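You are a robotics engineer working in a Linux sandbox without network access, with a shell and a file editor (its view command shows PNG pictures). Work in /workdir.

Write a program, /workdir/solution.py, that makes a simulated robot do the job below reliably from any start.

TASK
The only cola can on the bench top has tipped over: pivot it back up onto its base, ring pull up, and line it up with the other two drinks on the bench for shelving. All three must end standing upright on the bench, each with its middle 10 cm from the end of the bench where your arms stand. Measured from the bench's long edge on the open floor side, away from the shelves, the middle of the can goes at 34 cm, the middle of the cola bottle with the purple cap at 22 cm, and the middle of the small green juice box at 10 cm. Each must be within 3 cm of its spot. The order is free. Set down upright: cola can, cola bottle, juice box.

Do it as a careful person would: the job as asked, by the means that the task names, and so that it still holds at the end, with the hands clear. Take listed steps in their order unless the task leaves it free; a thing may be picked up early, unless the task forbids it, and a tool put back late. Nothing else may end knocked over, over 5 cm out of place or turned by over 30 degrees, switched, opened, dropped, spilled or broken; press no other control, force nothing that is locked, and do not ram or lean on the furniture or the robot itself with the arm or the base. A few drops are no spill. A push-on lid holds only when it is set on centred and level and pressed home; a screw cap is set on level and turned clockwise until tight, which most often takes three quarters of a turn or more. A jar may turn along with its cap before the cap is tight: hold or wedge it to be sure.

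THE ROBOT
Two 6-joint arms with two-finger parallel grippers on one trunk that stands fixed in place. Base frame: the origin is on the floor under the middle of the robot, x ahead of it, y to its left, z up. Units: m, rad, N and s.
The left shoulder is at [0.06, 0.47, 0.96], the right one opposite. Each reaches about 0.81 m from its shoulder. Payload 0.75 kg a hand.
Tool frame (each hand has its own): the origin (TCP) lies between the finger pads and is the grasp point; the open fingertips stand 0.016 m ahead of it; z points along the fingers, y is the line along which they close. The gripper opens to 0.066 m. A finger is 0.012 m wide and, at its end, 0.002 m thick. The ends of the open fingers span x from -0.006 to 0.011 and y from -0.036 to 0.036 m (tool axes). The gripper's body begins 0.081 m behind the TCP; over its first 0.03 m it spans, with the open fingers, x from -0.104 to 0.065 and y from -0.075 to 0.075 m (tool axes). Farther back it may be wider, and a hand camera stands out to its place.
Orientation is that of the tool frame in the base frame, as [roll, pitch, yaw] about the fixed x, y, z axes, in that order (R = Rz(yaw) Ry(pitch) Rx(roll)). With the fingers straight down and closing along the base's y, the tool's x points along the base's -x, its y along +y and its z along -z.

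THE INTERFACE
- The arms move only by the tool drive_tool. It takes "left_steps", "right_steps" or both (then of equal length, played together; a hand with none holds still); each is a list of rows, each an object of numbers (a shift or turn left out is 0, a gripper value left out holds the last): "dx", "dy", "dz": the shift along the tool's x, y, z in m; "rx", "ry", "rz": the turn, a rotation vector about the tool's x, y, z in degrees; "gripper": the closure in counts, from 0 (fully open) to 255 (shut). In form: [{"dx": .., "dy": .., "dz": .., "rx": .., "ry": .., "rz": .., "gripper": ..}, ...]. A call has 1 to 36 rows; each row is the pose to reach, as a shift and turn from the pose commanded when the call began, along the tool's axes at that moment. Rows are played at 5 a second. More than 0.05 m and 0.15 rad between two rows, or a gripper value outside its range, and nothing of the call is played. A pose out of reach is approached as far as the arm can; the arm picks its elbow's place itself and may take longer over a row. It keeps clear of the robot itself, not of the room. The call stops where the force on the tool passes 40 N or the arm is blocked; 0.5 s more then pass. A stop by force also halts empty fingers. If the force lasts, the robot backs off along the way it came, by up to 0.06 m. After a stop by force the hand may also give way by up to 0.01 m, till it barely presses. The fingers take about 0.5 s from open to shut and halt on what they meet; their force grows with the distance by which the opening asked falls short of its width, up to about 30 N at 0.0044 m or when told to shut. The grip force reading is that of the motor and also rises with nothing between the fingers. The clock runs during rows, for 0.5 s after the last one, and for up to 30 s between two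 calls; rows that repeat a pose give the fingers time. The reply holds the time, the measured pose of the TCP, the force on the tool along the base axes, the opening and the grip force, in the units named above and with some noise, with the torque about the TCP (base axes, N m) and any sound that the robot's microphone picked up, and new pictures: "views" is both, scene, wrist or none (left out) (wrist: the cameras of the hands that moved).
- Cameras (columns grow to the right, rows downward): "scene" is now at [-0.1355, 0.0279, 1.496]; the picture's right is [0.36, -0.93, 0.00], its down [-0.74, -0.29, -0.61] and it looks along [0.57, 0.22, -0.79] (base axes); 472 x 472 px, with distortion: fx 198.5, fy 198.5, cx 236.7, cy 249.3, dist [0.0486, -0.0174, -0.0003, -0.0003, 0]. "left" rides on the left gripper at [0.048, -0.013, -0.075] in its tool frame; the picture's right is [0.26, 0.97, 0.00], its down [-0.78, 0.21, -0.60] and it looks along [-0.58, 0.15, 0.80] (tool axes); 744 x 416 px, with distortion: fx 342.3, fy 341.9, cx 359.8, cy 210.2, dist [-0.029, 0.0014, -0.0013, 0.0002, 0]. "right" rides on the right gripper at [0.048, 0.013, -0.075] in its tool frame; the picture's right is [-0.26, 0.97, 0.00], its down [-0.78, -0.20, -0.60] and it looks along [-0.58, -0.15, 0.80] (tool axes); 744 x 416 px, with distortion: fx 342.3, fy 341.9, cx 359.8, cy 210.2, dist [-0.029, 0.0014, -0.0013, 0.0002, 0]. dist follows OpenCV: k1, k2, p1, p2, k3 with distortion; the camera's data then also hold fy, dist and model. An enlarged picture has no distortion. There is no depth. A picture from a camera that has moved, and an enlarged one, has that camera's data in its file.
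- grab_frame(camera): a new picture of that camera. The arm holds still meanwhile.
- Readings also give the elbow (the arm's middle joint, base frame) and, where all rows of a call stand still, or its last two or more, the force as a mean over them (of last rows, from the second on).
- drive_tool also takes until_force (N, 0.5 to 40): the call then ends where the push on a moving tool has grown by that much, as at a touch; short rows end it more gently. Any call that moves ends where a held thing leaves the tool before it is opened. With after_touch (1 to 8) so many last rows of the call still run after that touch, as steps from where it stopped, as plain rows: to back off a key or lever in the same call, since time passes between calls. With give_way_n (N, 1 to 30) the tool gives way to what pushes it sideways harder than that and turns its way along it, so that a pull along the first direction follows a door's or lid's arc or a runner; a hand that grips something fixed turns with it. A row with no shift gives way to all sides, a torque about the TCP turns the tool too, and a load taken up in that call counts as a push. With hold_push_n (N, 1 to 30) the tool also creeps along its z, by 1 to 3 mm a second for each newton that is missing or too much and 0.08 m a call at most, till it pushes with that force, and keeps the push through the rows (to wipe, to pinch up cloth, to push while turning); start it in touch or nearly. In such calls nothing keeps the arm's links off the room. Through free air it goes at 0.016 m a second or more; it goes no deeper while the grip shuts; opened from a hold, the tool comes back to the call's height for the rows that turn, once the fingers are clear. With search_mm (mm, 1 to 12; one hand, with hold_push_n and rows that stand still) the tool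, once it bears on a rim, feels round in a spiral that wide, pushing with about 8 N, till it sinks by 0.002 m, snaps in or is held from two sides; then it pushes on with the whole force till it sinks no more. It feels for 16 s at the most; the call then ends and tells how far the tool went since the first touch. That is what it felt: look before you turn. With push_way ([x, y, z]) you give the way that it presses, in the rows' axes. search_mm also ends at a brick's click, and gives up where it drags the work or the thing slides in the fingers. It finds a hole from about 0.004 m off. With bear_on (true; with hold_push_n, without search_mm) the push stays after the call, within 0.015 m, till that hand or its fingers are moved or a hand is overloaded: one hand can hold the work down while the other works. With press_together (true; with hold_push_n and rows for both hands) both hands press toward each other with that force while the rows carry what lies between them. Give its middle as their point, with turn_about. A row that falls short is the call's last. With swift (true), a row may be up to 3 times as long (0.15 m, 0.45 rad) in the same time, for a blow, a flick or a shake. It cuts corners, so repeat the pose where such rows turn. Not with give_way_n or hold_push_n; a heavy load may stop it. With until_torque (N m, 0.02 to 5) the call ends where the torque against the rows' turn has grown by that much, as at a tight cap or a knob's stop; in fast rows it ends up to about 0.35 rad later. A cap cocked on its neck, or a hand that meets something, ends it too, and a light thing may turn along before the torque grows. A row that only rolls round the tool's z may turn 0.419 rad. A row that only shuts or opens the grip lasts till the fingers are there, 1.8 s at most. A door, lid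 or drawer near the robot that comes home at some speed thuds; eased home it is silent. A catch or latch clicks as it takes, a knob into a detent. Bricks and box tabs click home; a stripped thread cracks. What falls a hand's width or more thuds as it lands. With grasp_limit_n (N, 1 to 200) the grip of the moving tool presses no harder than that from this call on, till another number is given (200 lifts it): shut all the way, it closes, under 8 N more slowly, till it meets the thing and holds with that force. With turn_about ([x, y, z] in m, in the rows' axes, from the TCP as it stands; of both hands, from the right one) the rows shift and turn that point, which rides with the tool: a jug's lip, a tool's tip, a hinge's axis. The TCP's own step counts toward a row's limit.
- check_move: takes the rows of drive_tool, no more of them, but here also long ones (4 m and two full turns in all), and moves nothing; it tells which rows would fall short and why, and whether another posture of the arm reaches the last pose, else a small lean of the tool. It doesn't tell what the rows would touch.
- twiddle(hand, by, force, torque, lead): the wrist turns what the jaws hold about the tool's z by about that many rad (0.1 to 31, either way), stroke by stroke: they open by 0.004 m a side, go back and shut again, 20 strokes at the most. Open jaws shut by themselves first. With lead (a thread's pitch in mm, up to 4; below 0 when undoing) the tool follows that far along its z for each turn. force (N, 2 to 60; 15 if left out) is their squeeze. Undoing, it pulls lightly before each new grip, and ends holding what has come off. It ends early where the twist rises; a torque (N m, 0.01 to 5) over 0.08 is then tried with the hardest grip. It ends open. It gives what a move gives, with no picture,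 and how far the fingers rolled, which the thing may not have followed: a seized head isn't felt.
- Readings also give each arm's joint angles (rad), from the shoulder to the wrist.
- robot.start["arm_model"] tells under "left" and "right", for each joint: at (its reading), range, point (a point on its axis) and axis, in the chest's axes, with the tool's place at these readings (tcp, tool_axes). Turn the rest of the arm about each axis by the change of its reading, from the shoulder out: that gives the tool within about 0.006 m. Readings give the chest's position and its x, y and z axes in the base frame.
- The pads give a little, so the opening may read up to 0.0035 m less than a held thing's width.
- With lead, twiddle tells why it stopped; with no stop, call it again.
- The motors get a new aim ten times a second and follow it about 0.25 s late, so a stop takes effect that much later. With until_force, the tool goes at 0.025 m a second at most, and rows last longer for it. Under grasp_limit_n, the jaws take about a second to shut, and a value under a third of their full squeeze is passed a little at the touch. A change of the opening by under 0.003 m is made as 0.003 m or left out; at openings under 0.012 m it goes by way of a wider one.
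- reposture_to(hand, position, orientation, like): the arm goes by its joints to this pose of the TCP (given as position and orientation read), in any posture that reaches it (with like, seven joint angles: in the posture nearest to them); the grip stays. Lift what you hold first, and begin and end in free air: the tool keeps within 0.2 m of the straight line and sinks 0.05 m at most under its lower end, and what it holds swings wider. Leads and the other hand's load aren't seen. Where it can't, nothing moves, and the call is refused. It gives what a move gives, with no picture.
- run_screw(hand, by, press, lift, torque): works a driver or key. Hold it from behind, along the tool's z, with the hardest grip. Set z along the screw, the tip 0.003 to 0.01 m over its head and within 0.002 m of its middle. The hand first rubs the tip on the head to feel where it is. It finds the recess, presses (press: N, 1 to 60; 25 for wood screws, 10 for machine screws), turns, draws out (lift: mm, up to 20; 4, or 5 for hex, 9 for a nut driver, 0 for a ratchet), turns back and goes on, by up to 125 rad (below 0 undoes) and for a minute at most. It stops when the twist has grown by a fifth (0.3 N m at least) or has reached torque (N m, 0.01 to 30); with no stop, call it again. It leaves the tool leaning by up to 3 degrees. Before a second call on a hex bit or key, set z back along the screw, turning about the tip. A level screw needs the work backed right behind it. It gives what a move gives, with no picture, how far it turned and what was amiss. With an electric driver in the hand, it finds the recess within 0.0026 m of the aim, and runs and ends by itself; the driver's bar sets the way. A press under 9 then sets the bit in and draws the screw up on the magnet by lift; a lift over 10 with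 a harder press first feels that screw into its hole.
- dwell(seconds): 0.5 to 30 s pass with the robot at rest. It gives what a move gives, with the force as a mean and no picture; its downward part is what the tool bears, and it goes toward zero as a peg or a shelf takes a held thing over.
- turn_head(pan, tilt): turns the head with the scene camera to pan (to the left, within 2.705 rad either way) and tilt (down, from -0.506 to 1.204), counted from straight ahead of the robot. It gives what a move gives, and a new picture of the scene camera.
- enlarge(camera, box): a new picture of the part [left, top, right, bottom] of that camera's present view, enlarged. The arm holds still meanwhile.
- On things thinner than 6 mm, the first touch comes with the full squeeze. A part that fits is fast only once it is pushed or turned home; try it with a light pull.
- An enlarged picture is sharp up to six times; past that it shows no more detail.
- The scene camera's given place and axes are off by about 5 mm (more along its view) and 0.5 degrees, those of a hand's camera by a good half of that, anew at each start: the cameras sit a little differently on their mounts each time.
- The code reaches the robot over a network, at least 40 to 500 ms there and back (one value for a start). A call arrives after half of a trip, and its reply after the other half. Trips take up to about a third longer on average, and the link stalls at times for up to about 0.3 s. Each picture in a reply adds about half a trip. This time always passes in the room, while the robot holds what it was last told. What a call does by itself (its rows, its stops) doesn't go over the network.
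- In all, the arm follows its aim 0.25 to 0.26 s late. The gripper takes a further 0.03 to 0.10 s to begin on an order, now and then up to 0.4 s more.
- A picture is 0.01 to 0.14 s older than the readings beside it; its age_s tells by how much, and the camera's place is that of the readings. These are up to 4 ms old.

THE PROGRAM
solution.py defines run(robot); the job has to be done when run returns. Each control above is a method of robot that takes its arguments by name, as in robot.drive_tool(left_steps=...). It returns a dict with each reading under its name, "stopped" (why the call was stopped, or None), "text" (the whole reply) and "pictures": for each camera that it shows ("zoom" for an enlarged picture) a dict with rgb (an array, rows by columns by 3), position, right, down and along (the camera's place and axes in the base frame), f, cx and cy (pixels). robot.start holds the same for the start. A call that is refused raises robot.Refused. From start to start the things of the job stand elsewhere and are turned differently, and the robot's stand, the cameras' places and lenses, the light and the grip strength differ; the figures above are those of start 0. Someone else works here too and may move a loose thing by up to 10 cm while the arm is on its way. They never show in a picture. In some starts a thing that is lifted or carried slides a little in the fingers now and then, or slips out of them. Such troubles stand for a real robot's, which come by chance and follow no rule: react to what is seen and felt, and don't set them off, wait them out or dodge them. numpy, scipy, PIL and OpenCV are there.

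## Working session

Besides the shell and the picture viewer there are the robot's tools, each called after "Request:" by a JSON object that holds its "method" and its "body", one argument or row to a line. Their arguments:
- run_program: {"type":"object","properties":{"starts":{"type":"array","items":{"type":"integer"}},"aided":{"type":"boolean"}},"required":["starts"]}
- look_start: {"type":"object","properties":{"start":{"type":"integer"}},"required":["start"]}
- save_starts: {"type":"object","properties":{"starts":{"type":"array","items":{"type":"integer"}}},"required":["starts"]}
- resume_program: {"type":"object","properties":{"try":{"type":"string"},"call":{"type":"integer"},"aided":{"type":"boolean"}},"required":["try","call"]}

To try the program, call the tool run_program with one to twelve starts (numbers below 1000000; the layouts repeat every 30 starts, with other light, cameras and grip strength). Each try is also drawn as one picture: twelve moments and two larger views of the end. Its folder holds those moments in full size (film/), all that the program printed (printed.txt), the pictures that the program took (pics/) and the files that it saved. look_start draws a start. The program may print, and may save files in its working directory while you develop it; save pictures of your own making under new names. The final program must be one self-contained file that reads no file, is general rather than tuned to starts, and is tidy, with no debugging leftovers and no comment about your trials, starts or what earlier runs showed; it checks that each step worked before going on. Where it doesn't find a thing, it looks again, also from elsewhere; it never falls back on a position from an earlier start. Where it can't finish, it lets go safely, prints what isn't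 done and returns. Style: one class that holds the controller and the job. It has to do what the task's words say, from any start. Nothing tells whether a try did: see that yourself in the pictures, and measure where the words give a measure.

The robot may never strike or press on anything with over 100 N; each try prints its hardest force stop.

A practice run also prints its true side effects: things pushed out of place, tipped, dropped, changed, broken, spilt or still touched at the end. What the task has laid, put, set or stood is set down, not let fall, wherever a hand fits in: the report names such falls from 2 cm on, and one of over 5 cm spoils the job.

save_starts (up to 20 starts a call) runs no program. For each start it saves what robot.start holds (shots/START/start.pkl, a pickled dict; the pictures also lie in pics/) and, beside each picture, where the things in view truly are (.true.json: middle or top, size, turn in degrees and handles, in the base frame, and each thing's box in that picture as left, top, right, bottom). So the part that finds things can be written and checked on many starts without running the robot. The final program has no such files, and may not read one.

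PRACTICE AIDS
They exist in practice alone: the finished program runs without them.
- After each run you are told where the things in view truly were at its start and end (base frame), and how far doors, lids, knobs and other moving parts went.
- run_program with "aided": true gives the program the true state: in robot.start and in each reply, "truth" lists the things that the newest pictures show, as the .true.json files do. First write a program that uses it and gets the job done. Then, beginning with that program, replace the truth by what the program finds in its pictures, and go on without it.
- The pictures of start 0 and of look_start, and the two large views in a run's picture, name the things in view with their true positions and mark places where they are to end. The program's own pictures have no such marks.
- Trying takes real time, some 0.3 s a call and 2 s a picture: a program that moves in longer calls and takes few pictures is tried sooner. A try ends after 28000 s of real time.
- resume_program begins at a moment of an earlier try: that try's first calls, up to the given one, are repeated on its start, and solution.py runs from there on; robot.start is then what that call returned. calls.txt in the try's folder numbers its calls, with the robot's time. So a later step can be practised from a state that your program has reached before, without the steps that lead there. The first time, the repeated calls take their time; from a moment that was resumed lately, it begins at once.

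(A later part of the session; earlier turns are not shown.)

```bash
cd /workdir; cat > mont.py <<'E'
import sys,cv2,numpy as np
out=sys.argv[1]; cols=int(sys.argv[2]); sc=float(sys.argv[3]); fs=sys.argv[4:]
ims=[cv2.imread(f) for f in fs]
ims=[cv2.resize(i,None,fx=sc,fy=sc,interpolation=cv2.INTER_CUBIC if sc>1 else cv2.INTER_AREA) for i in ims]
h=max(i.shape[0] for i in ims); w=max(i.shape[1] for i in ims)
rows=(len(ims)+cols-1)//cols
M=np.zeros((rows*h,cols*w,3),np.uint8)
for k,i in enumerate(ims):
    M[(k//cols)*h:(k//cols)*h+i.shape[0],(k%cols)*w:(k%cols)*w+i.shape[1]]=i
    cv2.putText(M,'/'.join(fs[k].split('/')[-3:]).replace('pics/',''),((k%cols)*w+3,(k//cols)*h+12),0,0.4,(0,255,255),1)
cv2.imwrite(out,M)
E
mkdir -p v; python3 mont.py v/a.png 3 1.3 shots/{0,1,4,10,22,28}/pics/000_scene.png;  python3 mont.py v/b.png 2 1 shots/{1,4,10,22,28,36}/pics/000_left.png
```

```text
(no output)
```

View /workdir/v/a.png

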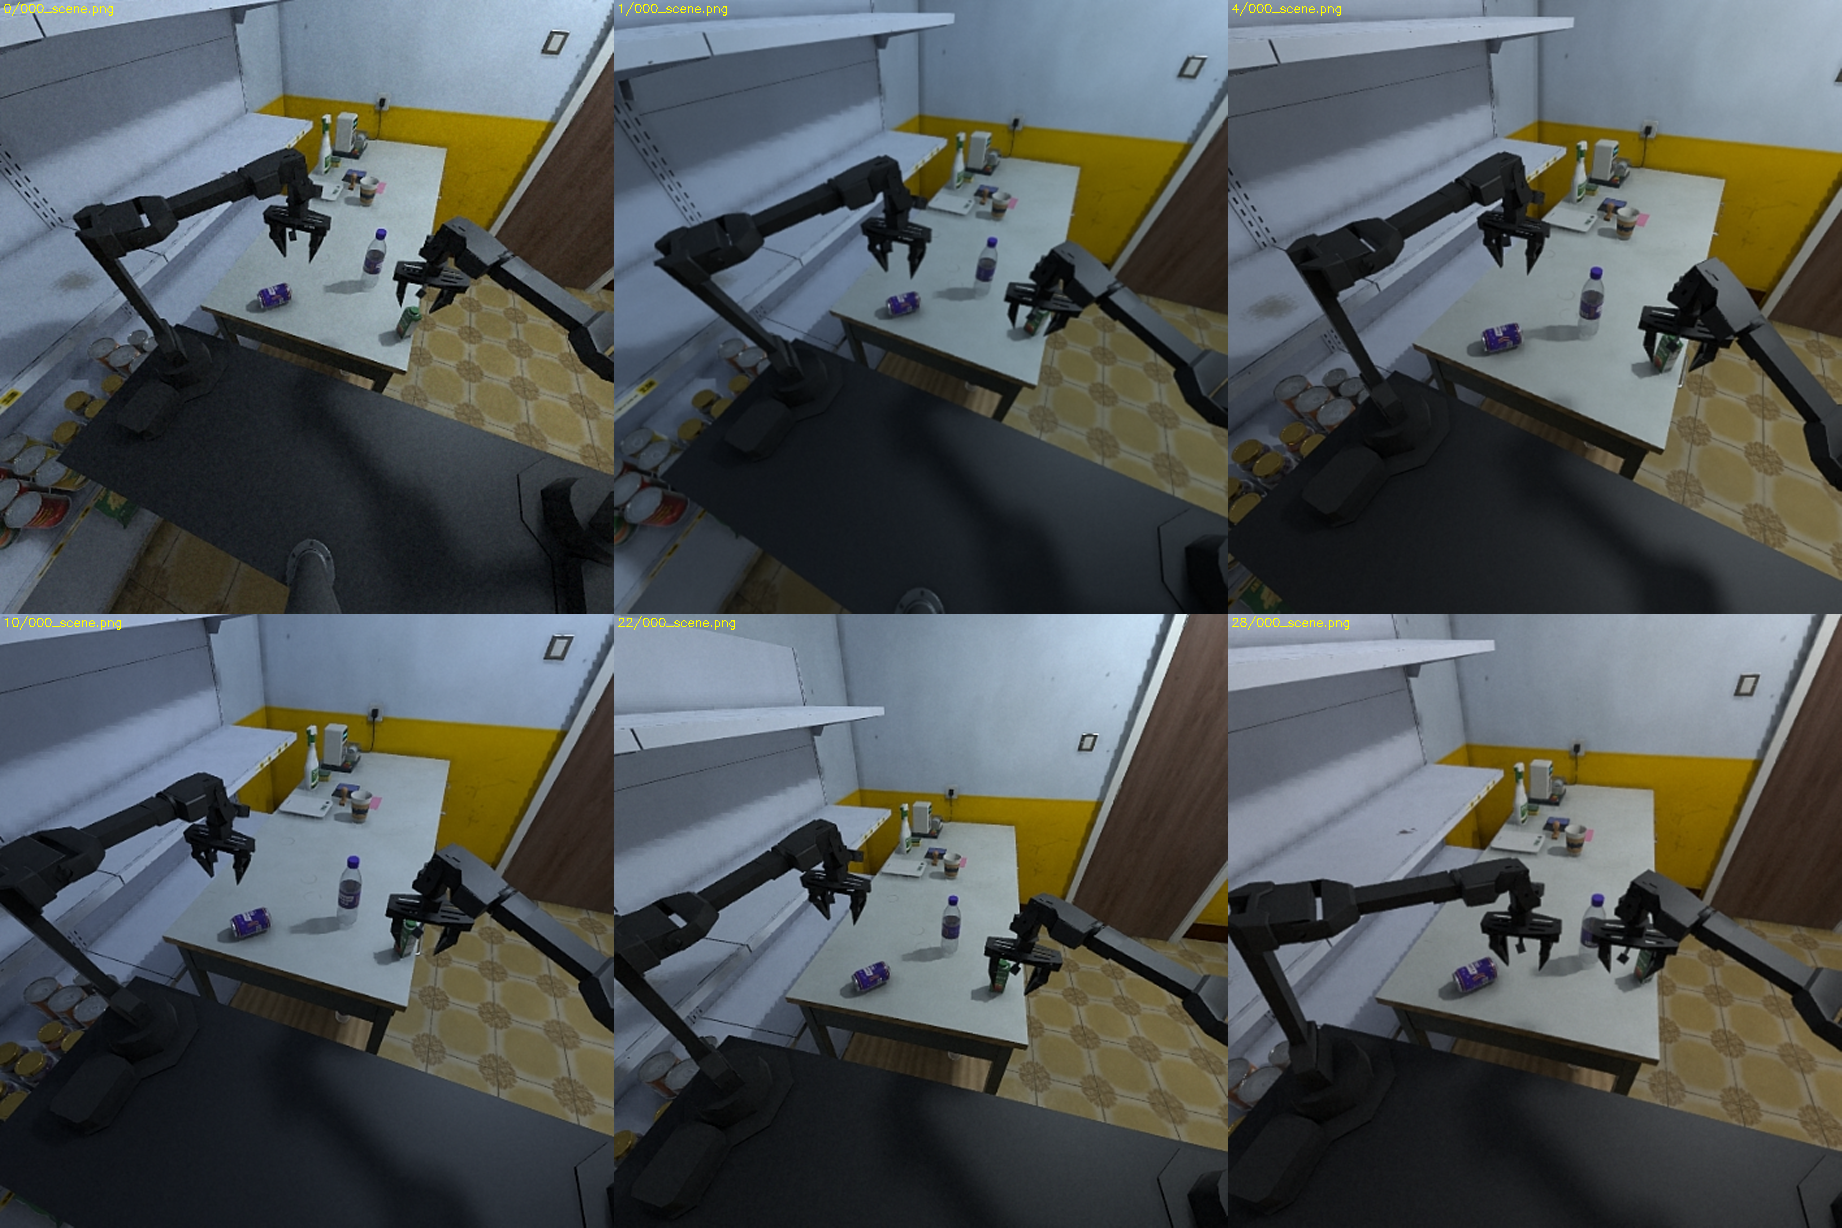

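View /workdir/v/b.png

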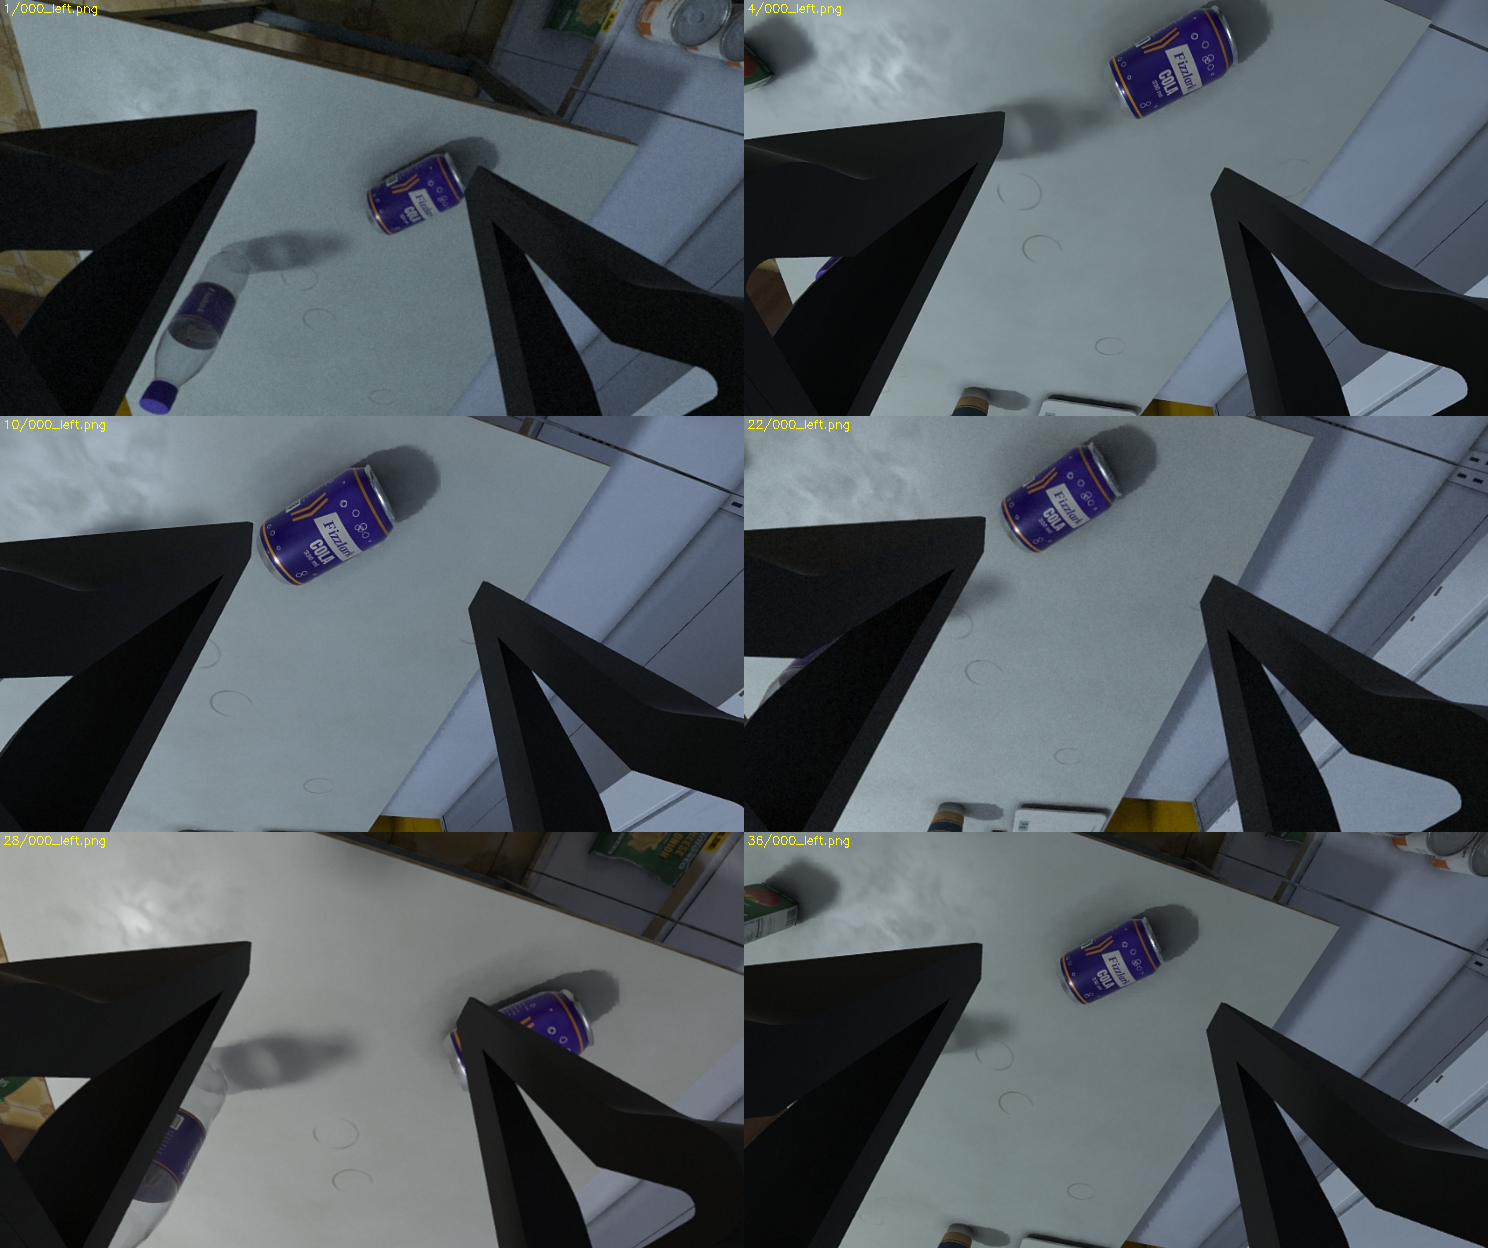

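```bash
cd /workdir; cat > base.py <<'E'
import numpy as np, cv2, pickle, time
from scipy.spatial.transform import Rotation as Rot

def rz(a): return Rot.from_euler('z',a).as_matrix()
def rv(v): return Rot.from_rotvec(v).as_matrix()
DOWN=np.diag([-1.,1,-1])
np.set_printoptions(precision=4,suppress=True,linewidth=200)
class Dev:
    def __init__(s,robot):
        s.r=robot; s.last=robot.start; s.log=[('start',robot.start)]
    def note(s,tag,rep):
        if 'left_position' in rep: s.last=rep
        s.log.append((tag,rep)); return rep
    def save(s): pickle.dump(s.log,open('log.pkl','wb'))
    def pose(s,h):
        return np.array(s.last[h+'_position']),Rot.from_euler('xyz',s.last[h+'_orientation']).as_matrix()
    def rows(s,h,way,grip=None,step=0.03,turn=0.12,hold=0):
        p0,R0=s.pose(h); rows=[]; pa,Ra=p0,R0
        for p,R in way:
            p=np.asarray(p,float); w=Rot.from_matrix(Ra.T@R).as_rotvec()
            n=max(1,int(np.ceil(max(np.linalg.norm(p-pa)/step,np.linalg.norm(w)/turn))))
            for k in range(1,n+1):
                d=R0.T@(pa+(p-pa)*k/n-p0); t=np.degrees(Rot.from_matrix(R0.T@Ra@rv(w*k/n)).as_rotvec())
                row=dict(zip(('dx','dy','dz','rx','ry','rz'),map(float,[*d,*t])))
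                if grip is not None: row['gripper']=grip
                rows.append(row)
            pa,Ra=p,R
        return rows+[rows[-1]]*hold
    def go(s,h,p,R=None,grip=None,step=0.03,turn=0.12,hold=0,tag='go',**kw):
        if R is None: R=s.pose(h)[1]
        return s.path(h,[(p,R)],grip,step,turn,hold,tag,**kw)
    def path(s,h,way,grip=None,step=0.03,turn=0.12,hold=0,tag='go',**kw):
        rep=s.note(tag,s.r.drive_tool(**{h+'_steps':s.rows(h,way,grip,step,turn,hold)},**kw))
        p,R=way[-1]; q,Q=s.pose(h)
        print(len(s.log)-1,tag,h,'t',rep['time_s'],'at',q,'err',(q-p)*1000,np.degrees(Rot.from_matrix(Q@R.T).as_rotvec()).round(1),'F',rep[h+'_contact_force'],'open',rep[h+'_opening'],rep[h+'_finger_force'],rep['stopped'])
        return rep
    def grip(s,h,g,n=1,**kw):
        rep=s.note('grip',s.r.drive_tool(**{h+'_steps':[{'gripper':g}]*n},**kw))
        print(len(s.log)-1,'grip',h,g,'t',rep['time_s'],rep[h+'_position'],'F',rep[h+'_contact_force'],'open',rep[h+'_opening'],rep[h+'_finger_force'],rep['stopped'])
        return rep
    def frame(s,c): return s.note('frame '+c,s.r.grab_frame(camera=c))
    def zoom(s,c,box): return s.note('zoom '+c,s.r.enlarge(camera=c,box=[int(b) for b in box]))
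    def zoom_at(s,P,half=40):
        pic=[r['pictures']['scene'] for t,r in s.log if 'scene' in r.get('pictures',{})][-1]
        u,v=proj(pic,P)[0]
        return s.zoom('scene',[u-half,v-half,u+half,v+half])
def proj(pic,P):
    P=np.atleast_2d(P)-pic['position']; z=P@pic['along']; x=P@pic['right']/z; y=P@pic['down']/z
    k1,k2,p1,p2,k3=pic.get('dist',np.zeros(5)); r2=x*x+y*y; g=1+r2*(k1+r2*(k2+r2*k3))
    return np.c_[pic['cx']+pic['f']*(x*g+2*p1*x*y+p2*(r2+2*x*x)),pic['cy']+pic.get('fy',pic['f'])*(y*g+p1*(r2+2*y*y)+2*p2*x*y)]
def truth(rep):
    t=rep['truth']
    if isinstance(t,dict): t=t['things']
    return {a['name']:a for a in t}
E
cat > e1.py <<'E'
def run(robot):
    d=Dev(robot)
    try:
        print(robot.start['truth'])
        T=truth(robot.start)
        r=d.go('right',[0.35,-0.25,1.1],DOWN,views='both'); print(r['text']); print(r.keys())
        r=d.zoom_at(T['cola can']['centre'],25); print(r['text']); print({k:(v if k!='rgb' else v.shape) for k,v in r['pictures']['zoom'].items()}); print(r.keys())
        d.zoom_at(T['cola bottle']['centre'],40)
        d.zoom_at(T['juice box']['centre'],25)
        r=d.zoom_at([0.45,0.2,0.85],100);print({k:(v if k!='rgb' else v.shape) for k,v in r['pictures']['zoom'].items()})
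        c=np.array(T['cola can']['centre']); u=np.array([-1,1,0])/2**.5
        R=rz(-np.pi/4)@DOWN
        top=c+u*0.0575
        d.go('left',top+[0,0,0.12],R,views='wrist')
        d.go('left',top+[0,0,0.12],R,views='wrist')
        d.go('left',top+[0,0,0.07],R,views='wrist')
        d.zoom_at(c,40)
        d.go('left',top+u*0.05+[0,0,0.03],R,views='wrist')
        d.zoom_at(c,40)
        r=d.note('head',robot.turn_head(pan=0.25,tilt=0.85)); print(r['text'])
    finally: d.save()
E
cat base.py e1.py > solution.py
```

```text
(no output)
```

Request:
{"method": "run_program", "body": {
  "starts": [0],
  "aided": true
}}

```text
start 0: the program ran to its end; ended at 9 s after 12 calls; force stops 0; side effects: none; picture: runs/004_start0/film.png
truly, at the start (base frame, m): cola can middle [0.403, 0.364, 0.833], turned 45.0 degrees; restocking bench top [1.17, 0.245, 0.8], turned 90.0 degrees; cola bottle middle [0.607, 0.072, 0.913], turned -23.0 degrees; juice box middle [0.426, -0.087, 0.859], turned 35.0 degrees; lid middle [0.426, -0.087, 0.916], turned 35.0 degrees; bottle cap middle [0.607, 0.072, 1.021], turned -23.0 degrees
truly, at the end (base frame, m): cola can middle [0.403, 0.364, 0.833], turned 45.0 degrees; restocking bench top [1.17, 0.245, 0.8], turned 90.0 degrees; cola bottle middle [0.607, 0.072, 0.913], turned -23.0 degrees; juice box middle [0.426, -0.087, 0.859], turned 35.0 degrees; ring pull middle [0.363, 0.405, 0.834], turned to -0.0 degrees (shut 0.0, open 100.0); lid middle [0.426, -0.087, 0.916], turned 35.0 degrees; bottle cap middle [0.607, 0.072, 1.021], turned -23.0 degrees; can of vegetables middle [0.143, 0.755, 0.641], turned -5.0 degrees; can of fruit middle [0.054, 0.7, 0.657], turned -6.0 degrees
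truly, parts that move: ring pull turns from 0 (shut) to 100 (open) degrees: -0 at the start, -0 to -0 on the way, -0 at the end

chest axes: [[1.0, 0.0, 0.0], [0.0, 1.0, 0.0], [0.0, 0.0, 1.0]]
head pan, tilt: [0.374, 0.916]
dict_keys(['stopped', 'text', 'time_s', 'left_position', 'left_orientation', 'left_contact_force', 'left_ft_torque', 'left_opening', 'left_finger_force', 'left_joint angles', 'left_elbow', 'right_position', 'right_orientation', 'right_contact_force', 'right_ft_torque', 'right_opening', 'right_finger_force', 'right_joint angles', 'right_elbow', "right joints allow a turn about the tool's z of", 'chest position', 'chest axes', 'head pan, tilt', 'truth', 'pictures'])
9.46 times; it has an f, cx and cy of its own
{'position': array([-0.1355,  0.028 ,  1.496 ]), 'right': array([ 0.3644, -0.9313,  0.    ]), 'down': array([-0.7386, -0.289 , -0.6091]), 'along': array([ 0.5672,  0.2219, -0.7931]), 'f': 1877.8, 'cx': 478.0, 'cy': 427.7, 'age_s': 0.033, 'rgb': (472, 472, 3)}
dict_keys(['stopped', 'text', '9.46 times; it has an f, cx and cy of its own', 'truth', 'pictures'])
{'position': array([-0.1355,  0.028 ,  1.496 ]), 'right': array([ 0.3644, -0.9312,  0.    ]), 'down': array([-0.7386, -0.289 , -0.6091]), 'along': array([ 0.5672,  0.2219, -0.7931]), 'f': 473.8, 'cx': 209.6, 'cy': 282.9, 'age_s': 0.038, 'rgb': (472, 472, 3)}
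6 go left t 4.7 at [0.3628 0.4039 0.9545] err [ 0.4586 -0.7586  1.5   ] [-0.5 -0.1 -0. ] F [6.1, -1.7, 4.1] open 0.0659 0.2 None
7 go left t 5.5 at [0.3624 0.4055 0.9534] err [0.0586 0.8414 0.4   ] [-0.3  0.  -0. ] F [5.5, -0.5, 5.5] open 0.0659 0.1 None
8 go left t 6.6 at [0.3604 0.4057 0.9074] err [-1.9414  1.0414  4.4   ] [-0.1 -0.6 -0. ] F [3.8, 1.3, 6.1] open 0.0659 0.1 None
10 go left t 7.9 at [0.3295 0.4371 0.8617] err [ 2.514 -2.914 -1.3  ] [ 0.2 -0.2 -0. ] F [3.9, -1.7, 6.7] open 0.0659 0.0 None
time_s: 9.2
left_position: [0.3293, 0.4379, 0.8609]
left_orientation: [3.136, -0.002, 2.356]
left_contact_force: [1.4, -1.2, 6.4]
left_ft_torque: [0.02, 0.16, 0.09]
left_opening: 0.0659
left_finger_force: 0.0
left_joint angles: [0.122, -0.037, 0.0, 2.342, -0.007, 0.834, -0.66]
left_elbow: [0.1078, 0.4641, 1.2619]
right_position: [0.3523, -0.2479, 1.0965]
right_orientation: [-3.14, -0.009, 3.14]
right_contact_force: [12.3, 9.5, 4.4]
right_ft_torque: [0.17, -0.34, -0.04]
right_opening: 0.0659
right_finger_force: 0.0
right_joint angles: [0.648, 0.04, 0.0, 1.401, 0.005, 1.709, 0.649]
right_elbow: [0.1172, -0.427, 1.2569]
chest position: [0.0001, 0.0001, 0.9601]
chest axes: [[1.0, 0.0, 0.0], [0.0, 1.0, 0.0], [0.0, 0.0, 1.0]]
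head pan, tilt: [0.25, 0.85]
```

```bash
cd /workdir; ls runs/004_start0 runs/004_start0/pics runs/004_start0/film; head -c 3000 runs/004_start0/printed.txt | tail -c 1800; cat runs/004_start0/calls.txt | cut -c1-150; python3 mont.py v/a.png 3 1 runs/004_start0/pics/*zoom*.png; python3 mont.py v/b.png 2 1 runs/004_start0/pics/*left*.png
```

```text
runs/004_start0:
calls.txt
film
film.png
log.pkl
pics
printed.txt
solution.py

runs/004_start0/film:
00_0s.png
01_0s.png
02_2s.png
03_2s.png
04_2s.png
05_8s.png
06_8s.png
07_9s.png
08_9s.png
09_9s.png
10_9s.png
11_9s.png

runs/004_start0/pics:
000_left.json
000_left.png
000_right.json
000_right.png
000_scene.json
000_scene.png
001_right.json
001_right.png
001_scene.json
001_scene.png
002_zoom.json
002_zoom.png
003_zoom.json
003_zoom.png
004_zoom.json
004_zoom.png
005_zoom.json
005_zoom.png
006_left.json
006_left.png
007_left.json
007_left.png
008_left.json
008_left.png
009_zoom.json
009_zoom.png
010_left.json
010_left.png
012_zoom.json
012_zoom.png
013_scene.json
013_scene.png
bow: [0.1119, 0.428, 1.258]
right_position: [0.3522, -0.2462, 1.0965]
right_orientation: [-3.142, -0.007, 3.14]
right_contact_force: [12.6, 9.1, 6.6]
right_ft_torque: [0.22, -0.32, -0.01]
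right_opening: 0.0659
right_finger_force: 0.0
right_joint angles: [0.651, 0.042, 0.0, 1.4, 0.003, 1.707, 0.653]
right_elbow: [0.117, -0.426, 1.257]
right joints allow a turn about the tool's z of: [2.269, -3.665]
chest position: [0.0001, 0.0001, 0.9601]
chest axes: [[1.0, 0.0, 0.0], [0.0, 1.0, 0.0], [0.0, 0.0, 1.0]]
head pan, tilt: [0.374, 0.916]
dict_keys(['stopped', 'text', 'time_s', 'left_position', 'left_orientation', 'left_contact_force', 'left_ft_torque', 'left_opening', 'left_finger_force', 'left_joint angles', 'left_elbow', 'right_position', 'right_orientation', 'right_contact_force', 'right_ft_torque', 'right_opening', 'right_finger_force', 'right_joint angles', 'right_elbow', "right joints allow a turn about the tool's z of", 'chest position', 'chest axes', 'head pan, tilt', 'truth', 'pictures'])
9.46 times; it has an f, cx and cy of its own
{'position': array([-0.1355,  0.028 ,  1.496 ]), 'right': array([ 0.3644, -0.9313,  0.    ]), 'down': array([-0.7386, -0.289 , -0.6091]), 'along': array([ 0.5672,  0.2219, -0.7931]), 'f': 1877.8, 'cx': 478.0, 'cy': 427.7, 'age_s': 0.033, 'rgb': (472, 472, 3)}
dict_keys(['stopped', 'text', '9.46 times; it has an f, cx and cy of its own', 'truth', 'pictures'])
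{'position': array([-0.1355,  0.028 ,  1.496 ]), 'right': array([ 0.3644, -0.9312,  0.    ]), 'down': array([-0.7386, -0.289 , -0.6091]), 'along': array([ 0.5672,  0.2219, -0.7931]), 'f': 473.8, 'cx': 209.6, 'cy': 282.9, 'age_s': 0.038, 'rgb': (472, 472, 3)}
6 go left t 4.7 at [0.3628 0.4039 0.9545] err [ 0.4586 -0.7586  1.5   ] [-0.5 -0.1 -0. ] F [6.1, -1.7, 4.1] open 0.0659 0.2 None1 2.0 s drive_tool
2 2.1 s enlarge
3 2.2 s enlarge
4 2.4 s enlarge
5 2.5 s enlarge
6 4.7 s drive_tool
7 5.5 s drive_tool
8 6.6 s drive_tool
9 6.7 s enlarge
10 7.9 s drive_tool
11 8.0 s enlarge
12 9.2 s turn_head
```

View /workdir/v/a.png

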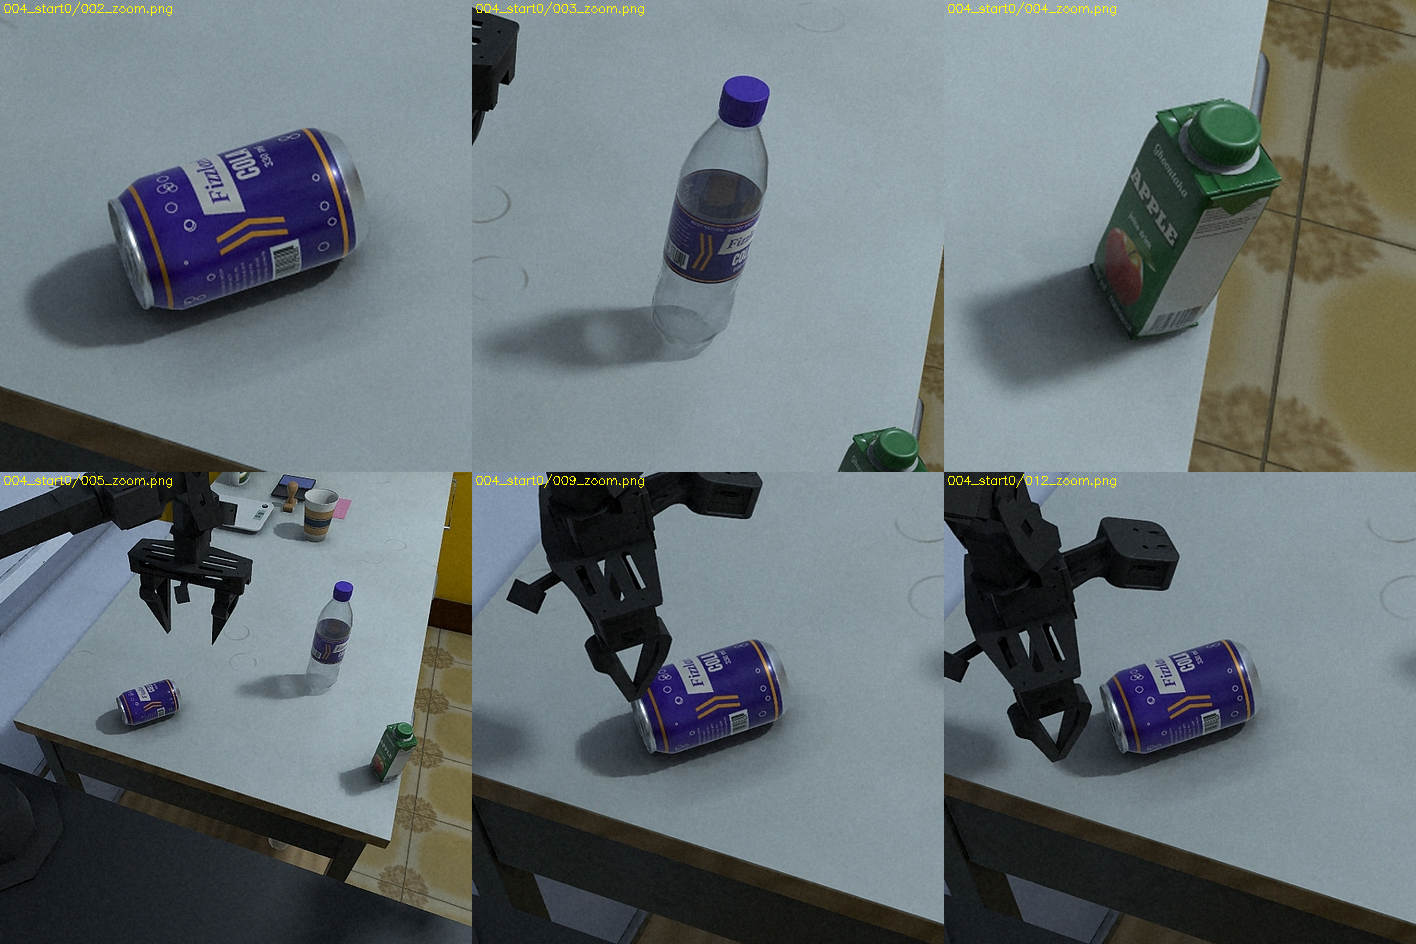

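View /workdir/v/b.png

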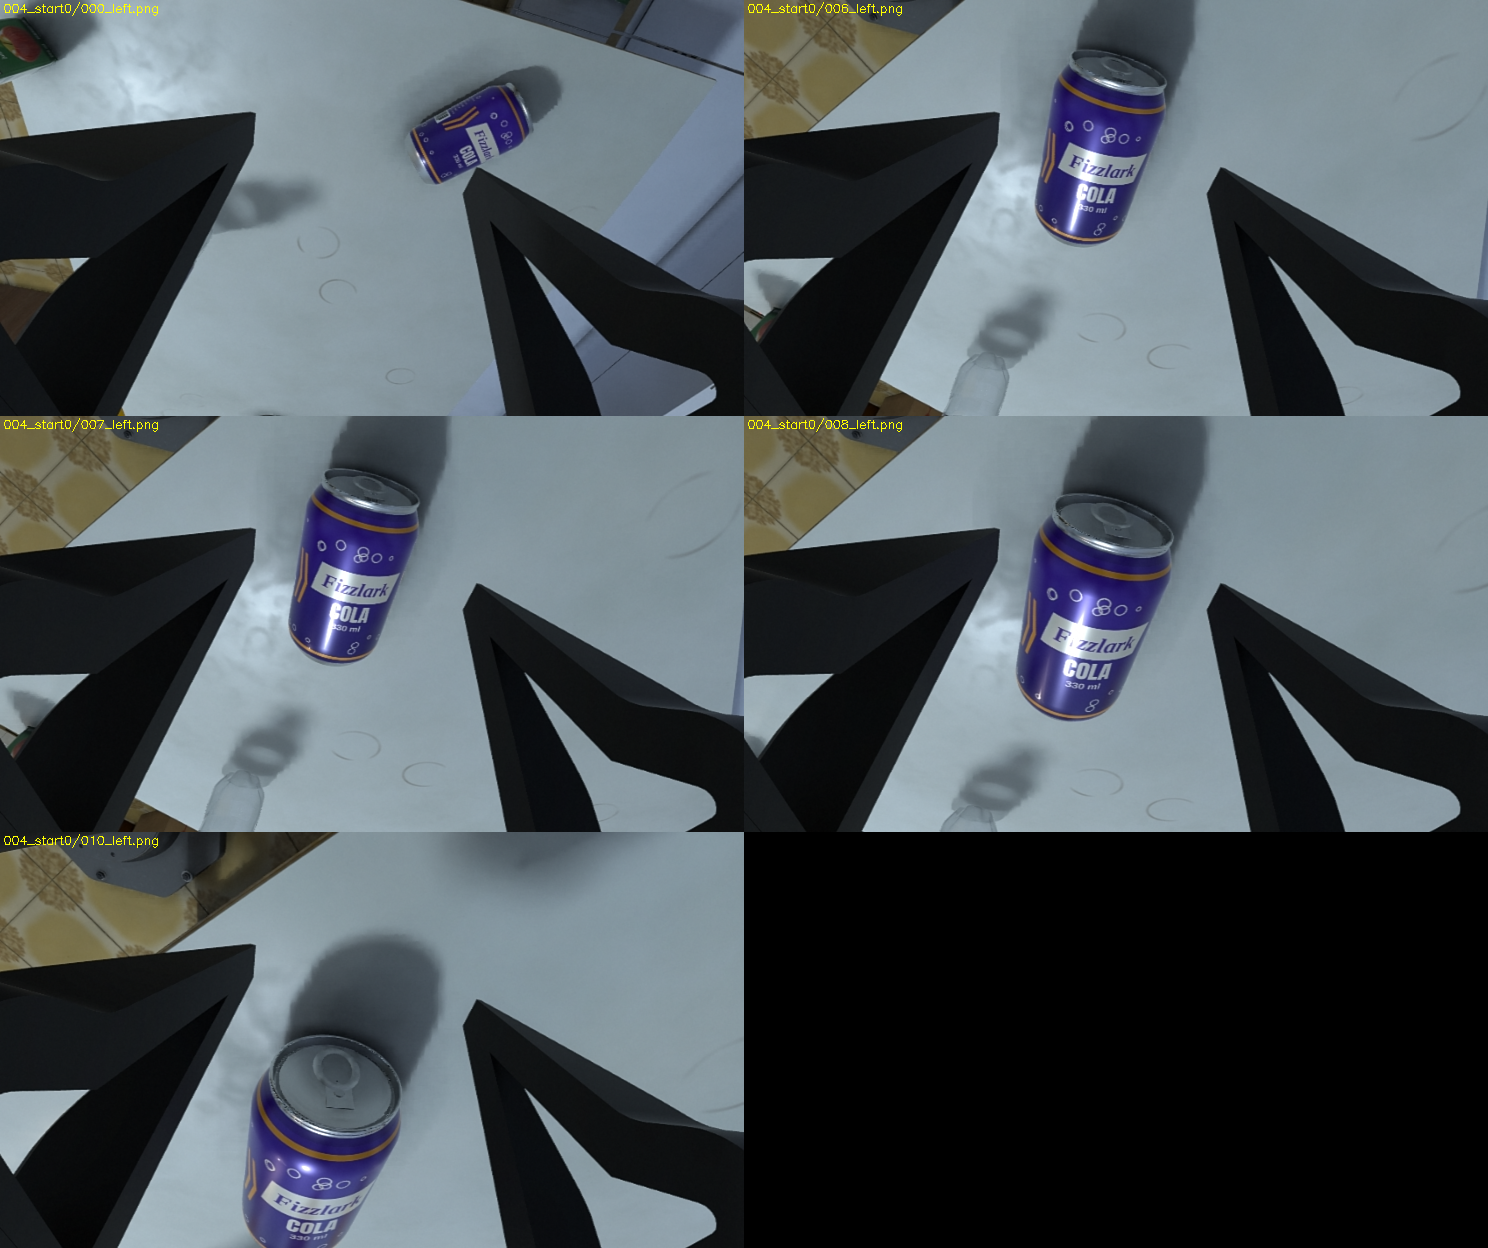

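View /workdir/runs/004_start0/film.png

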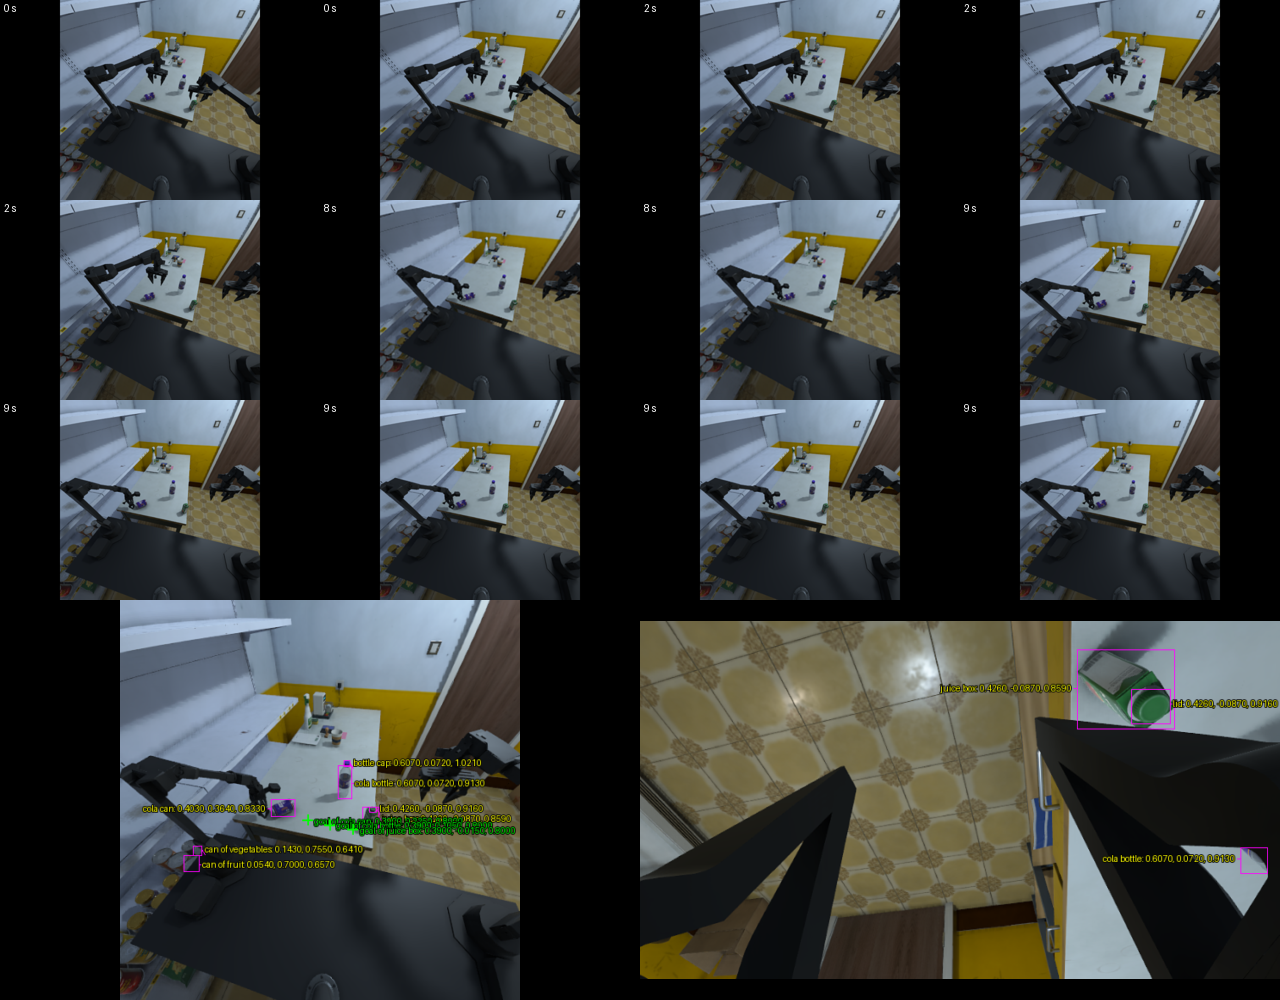

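```bash
cd /workdir; cat > ov.py <<'E'
import sys
from base import *
log=pickle.load(open(sys.argv[1]+'/log.pkl','rb'))
c=np.array([0.403,0.364,0.833]); u=np.array([-1,1,0])/2**.5
a=np.cross(u,[0,0,1]); b=np.array([0,0,1.])
t=np.linspace(0,2*np.pi,60)[:,None]
k=0
for tag,r in log:
    for n,p in r.get('pictures',{}).items():
        if n in('left','zoom'):
            im=p['rgb'][:,:,::-1].copy()
            for h,rad in [(0.0575,0.027),(0.042,0.033),(-0.045,0.033),(-0.0575,0.024)]:
                q=proj(p,c+u*h+rad*(np.cos(t)*a+np.sin(t)*b))
                cv2.polylines(im,[(q*16).astype(np.int32)],False,(0,255,0),1,cv2.LINE_AA,4)
            if 'left_position' in r: last=r
            P=np.array(last['left_position']);R=Rot.from_euler('xyz',last['left_orientation']).as_matrix()
            for s in(-1,1):
                q=proj(p,P+np.array([[-0.006,s*0.033,0],[-0.006,s*0.033,0.016],[0.006,s*0.033,0.016],[0.006,s*0.033,0]])@R.T)
                cv2.polylines(im,[(q*16).astype(np.int32)],True,(0,0,255),1,cv2.LINE_AA,4)
            s=np.linspace(0,1,30)[:,None]
            for A,B in [([0.29,-0.115,0.8],[0.29,0.605,0.8]),([0.29,-0.115,0.8],[0.8,-0.115,0.8])]:
                q=proj(p,np.array(A)*(1-s)+np.array(B)*s); q=q[(np.abs(q)<1000).all(1)]
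                cv2.polylines(im,[(q*16).astype(np.int32)],False,(255,0,255),1,cv2.LINE_AA,4)
            cv2.imwrite(f'v/o_{n}{k:02d}.png',im);k+=1
E
rm -f v/o_*; python3 ov.py runs/004_start0; ls v; python3 mont.py v/a.png 2 1 v/o_left00.png v/o_left07.png v/o_left09.png v/o_zoom04.png v/o_zoom08.png v/o_zoom10.png
```

```text
a.png
b.png
o_left00.png
o_left05.png
o_left06.png
o_left07.png
o_left09.png
o_zoom01.png
o_zoom02.png
o_zoom03.png
o_zoom04.png
o_zoom08.png
o_zoom10.png
```

View /workdir/v/a.png

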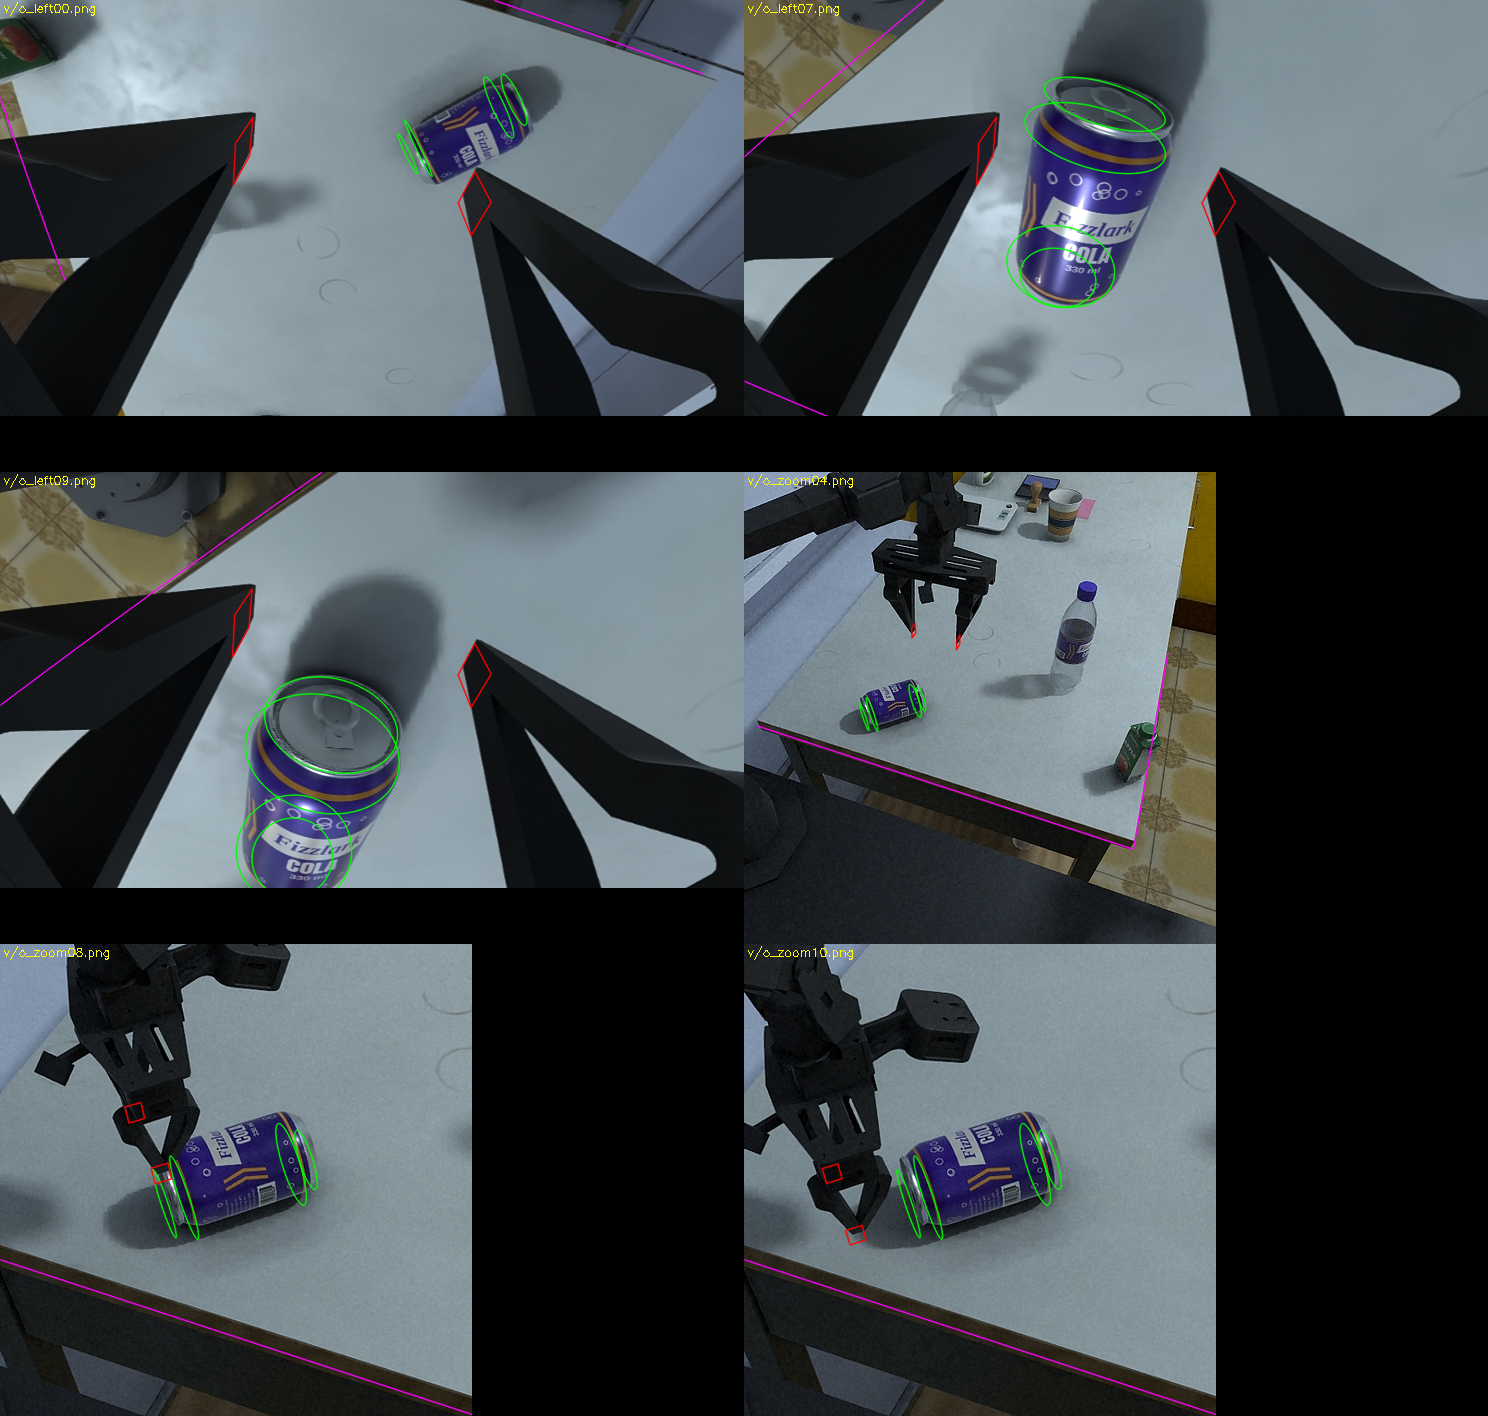

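```bash
cd /workdir; cat > e2.py <<'E'
def run(robot):
    d=Dev(robot)
    try:
        T=truth(robot.start)
        c=np.array(T['cola can']['centre']); u=np.array([-1,1,0])/2**.5
        side=np.array([1,1,0])/2**.5
        R=rz(-np.pi/4)@DOWN
        top=c+u*0.0575+side*0.002
        d.go('left',top+u*0.03+[0,0,0.10],R)
        d.go('left',top+u*0.03+[0,0,0.008],R)
        d.go('left',top+u*0.03+[0,0,0.008],R)
        for o in (0.004,0.0,-0.004):
            d.go('left',top+u*o+[0,0,0.008],R,step=0.005)
            d.go('left',top+u*o+[0,0,0.008],R,step=0.005)
            r=d.grip('left',255,2,grasp_limit_n=15,views='wrist'); print(truth(r)['cola can'])
            d.zoom_at(c,35)
            d.grip('left',0)
        o=-0.002
        d.go('left',top+u*o+[0,0,0.008],R,step=0.005)
        r=d.grip('left',255,2,grasp_limit_n=20,views='wrist'); print(truth(r)['cola can'])
        p0,_=d.pose('left')
        L=0.110;rad=0.033
        def at(a): return p0+u*(L*(np.cos(a)-1)-rad*np.sin(a))+np.array([0,0,1])*(L*np.sin(a)+rad*(np.cos(a)-1))
        for a0 in range(0,90,15):
            r=d.path('left',[(at(np.radians(a0+k)),R) for k in (3,6,9,12,15)],views='wrist');print(truth(r).get('cola can'))
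            d.zoom_at(c+[0,0,0.04],40)
        d.grip('left',0)
        d.zoom_at(c+[0,0,0.04],40)
        d.go('left',d.pose('left')[0]+[0,0,0.06],R,views='wrist')
    finally: d.save()
E
cat base.py e2.py > solution.py
```

```text
(no output)
```

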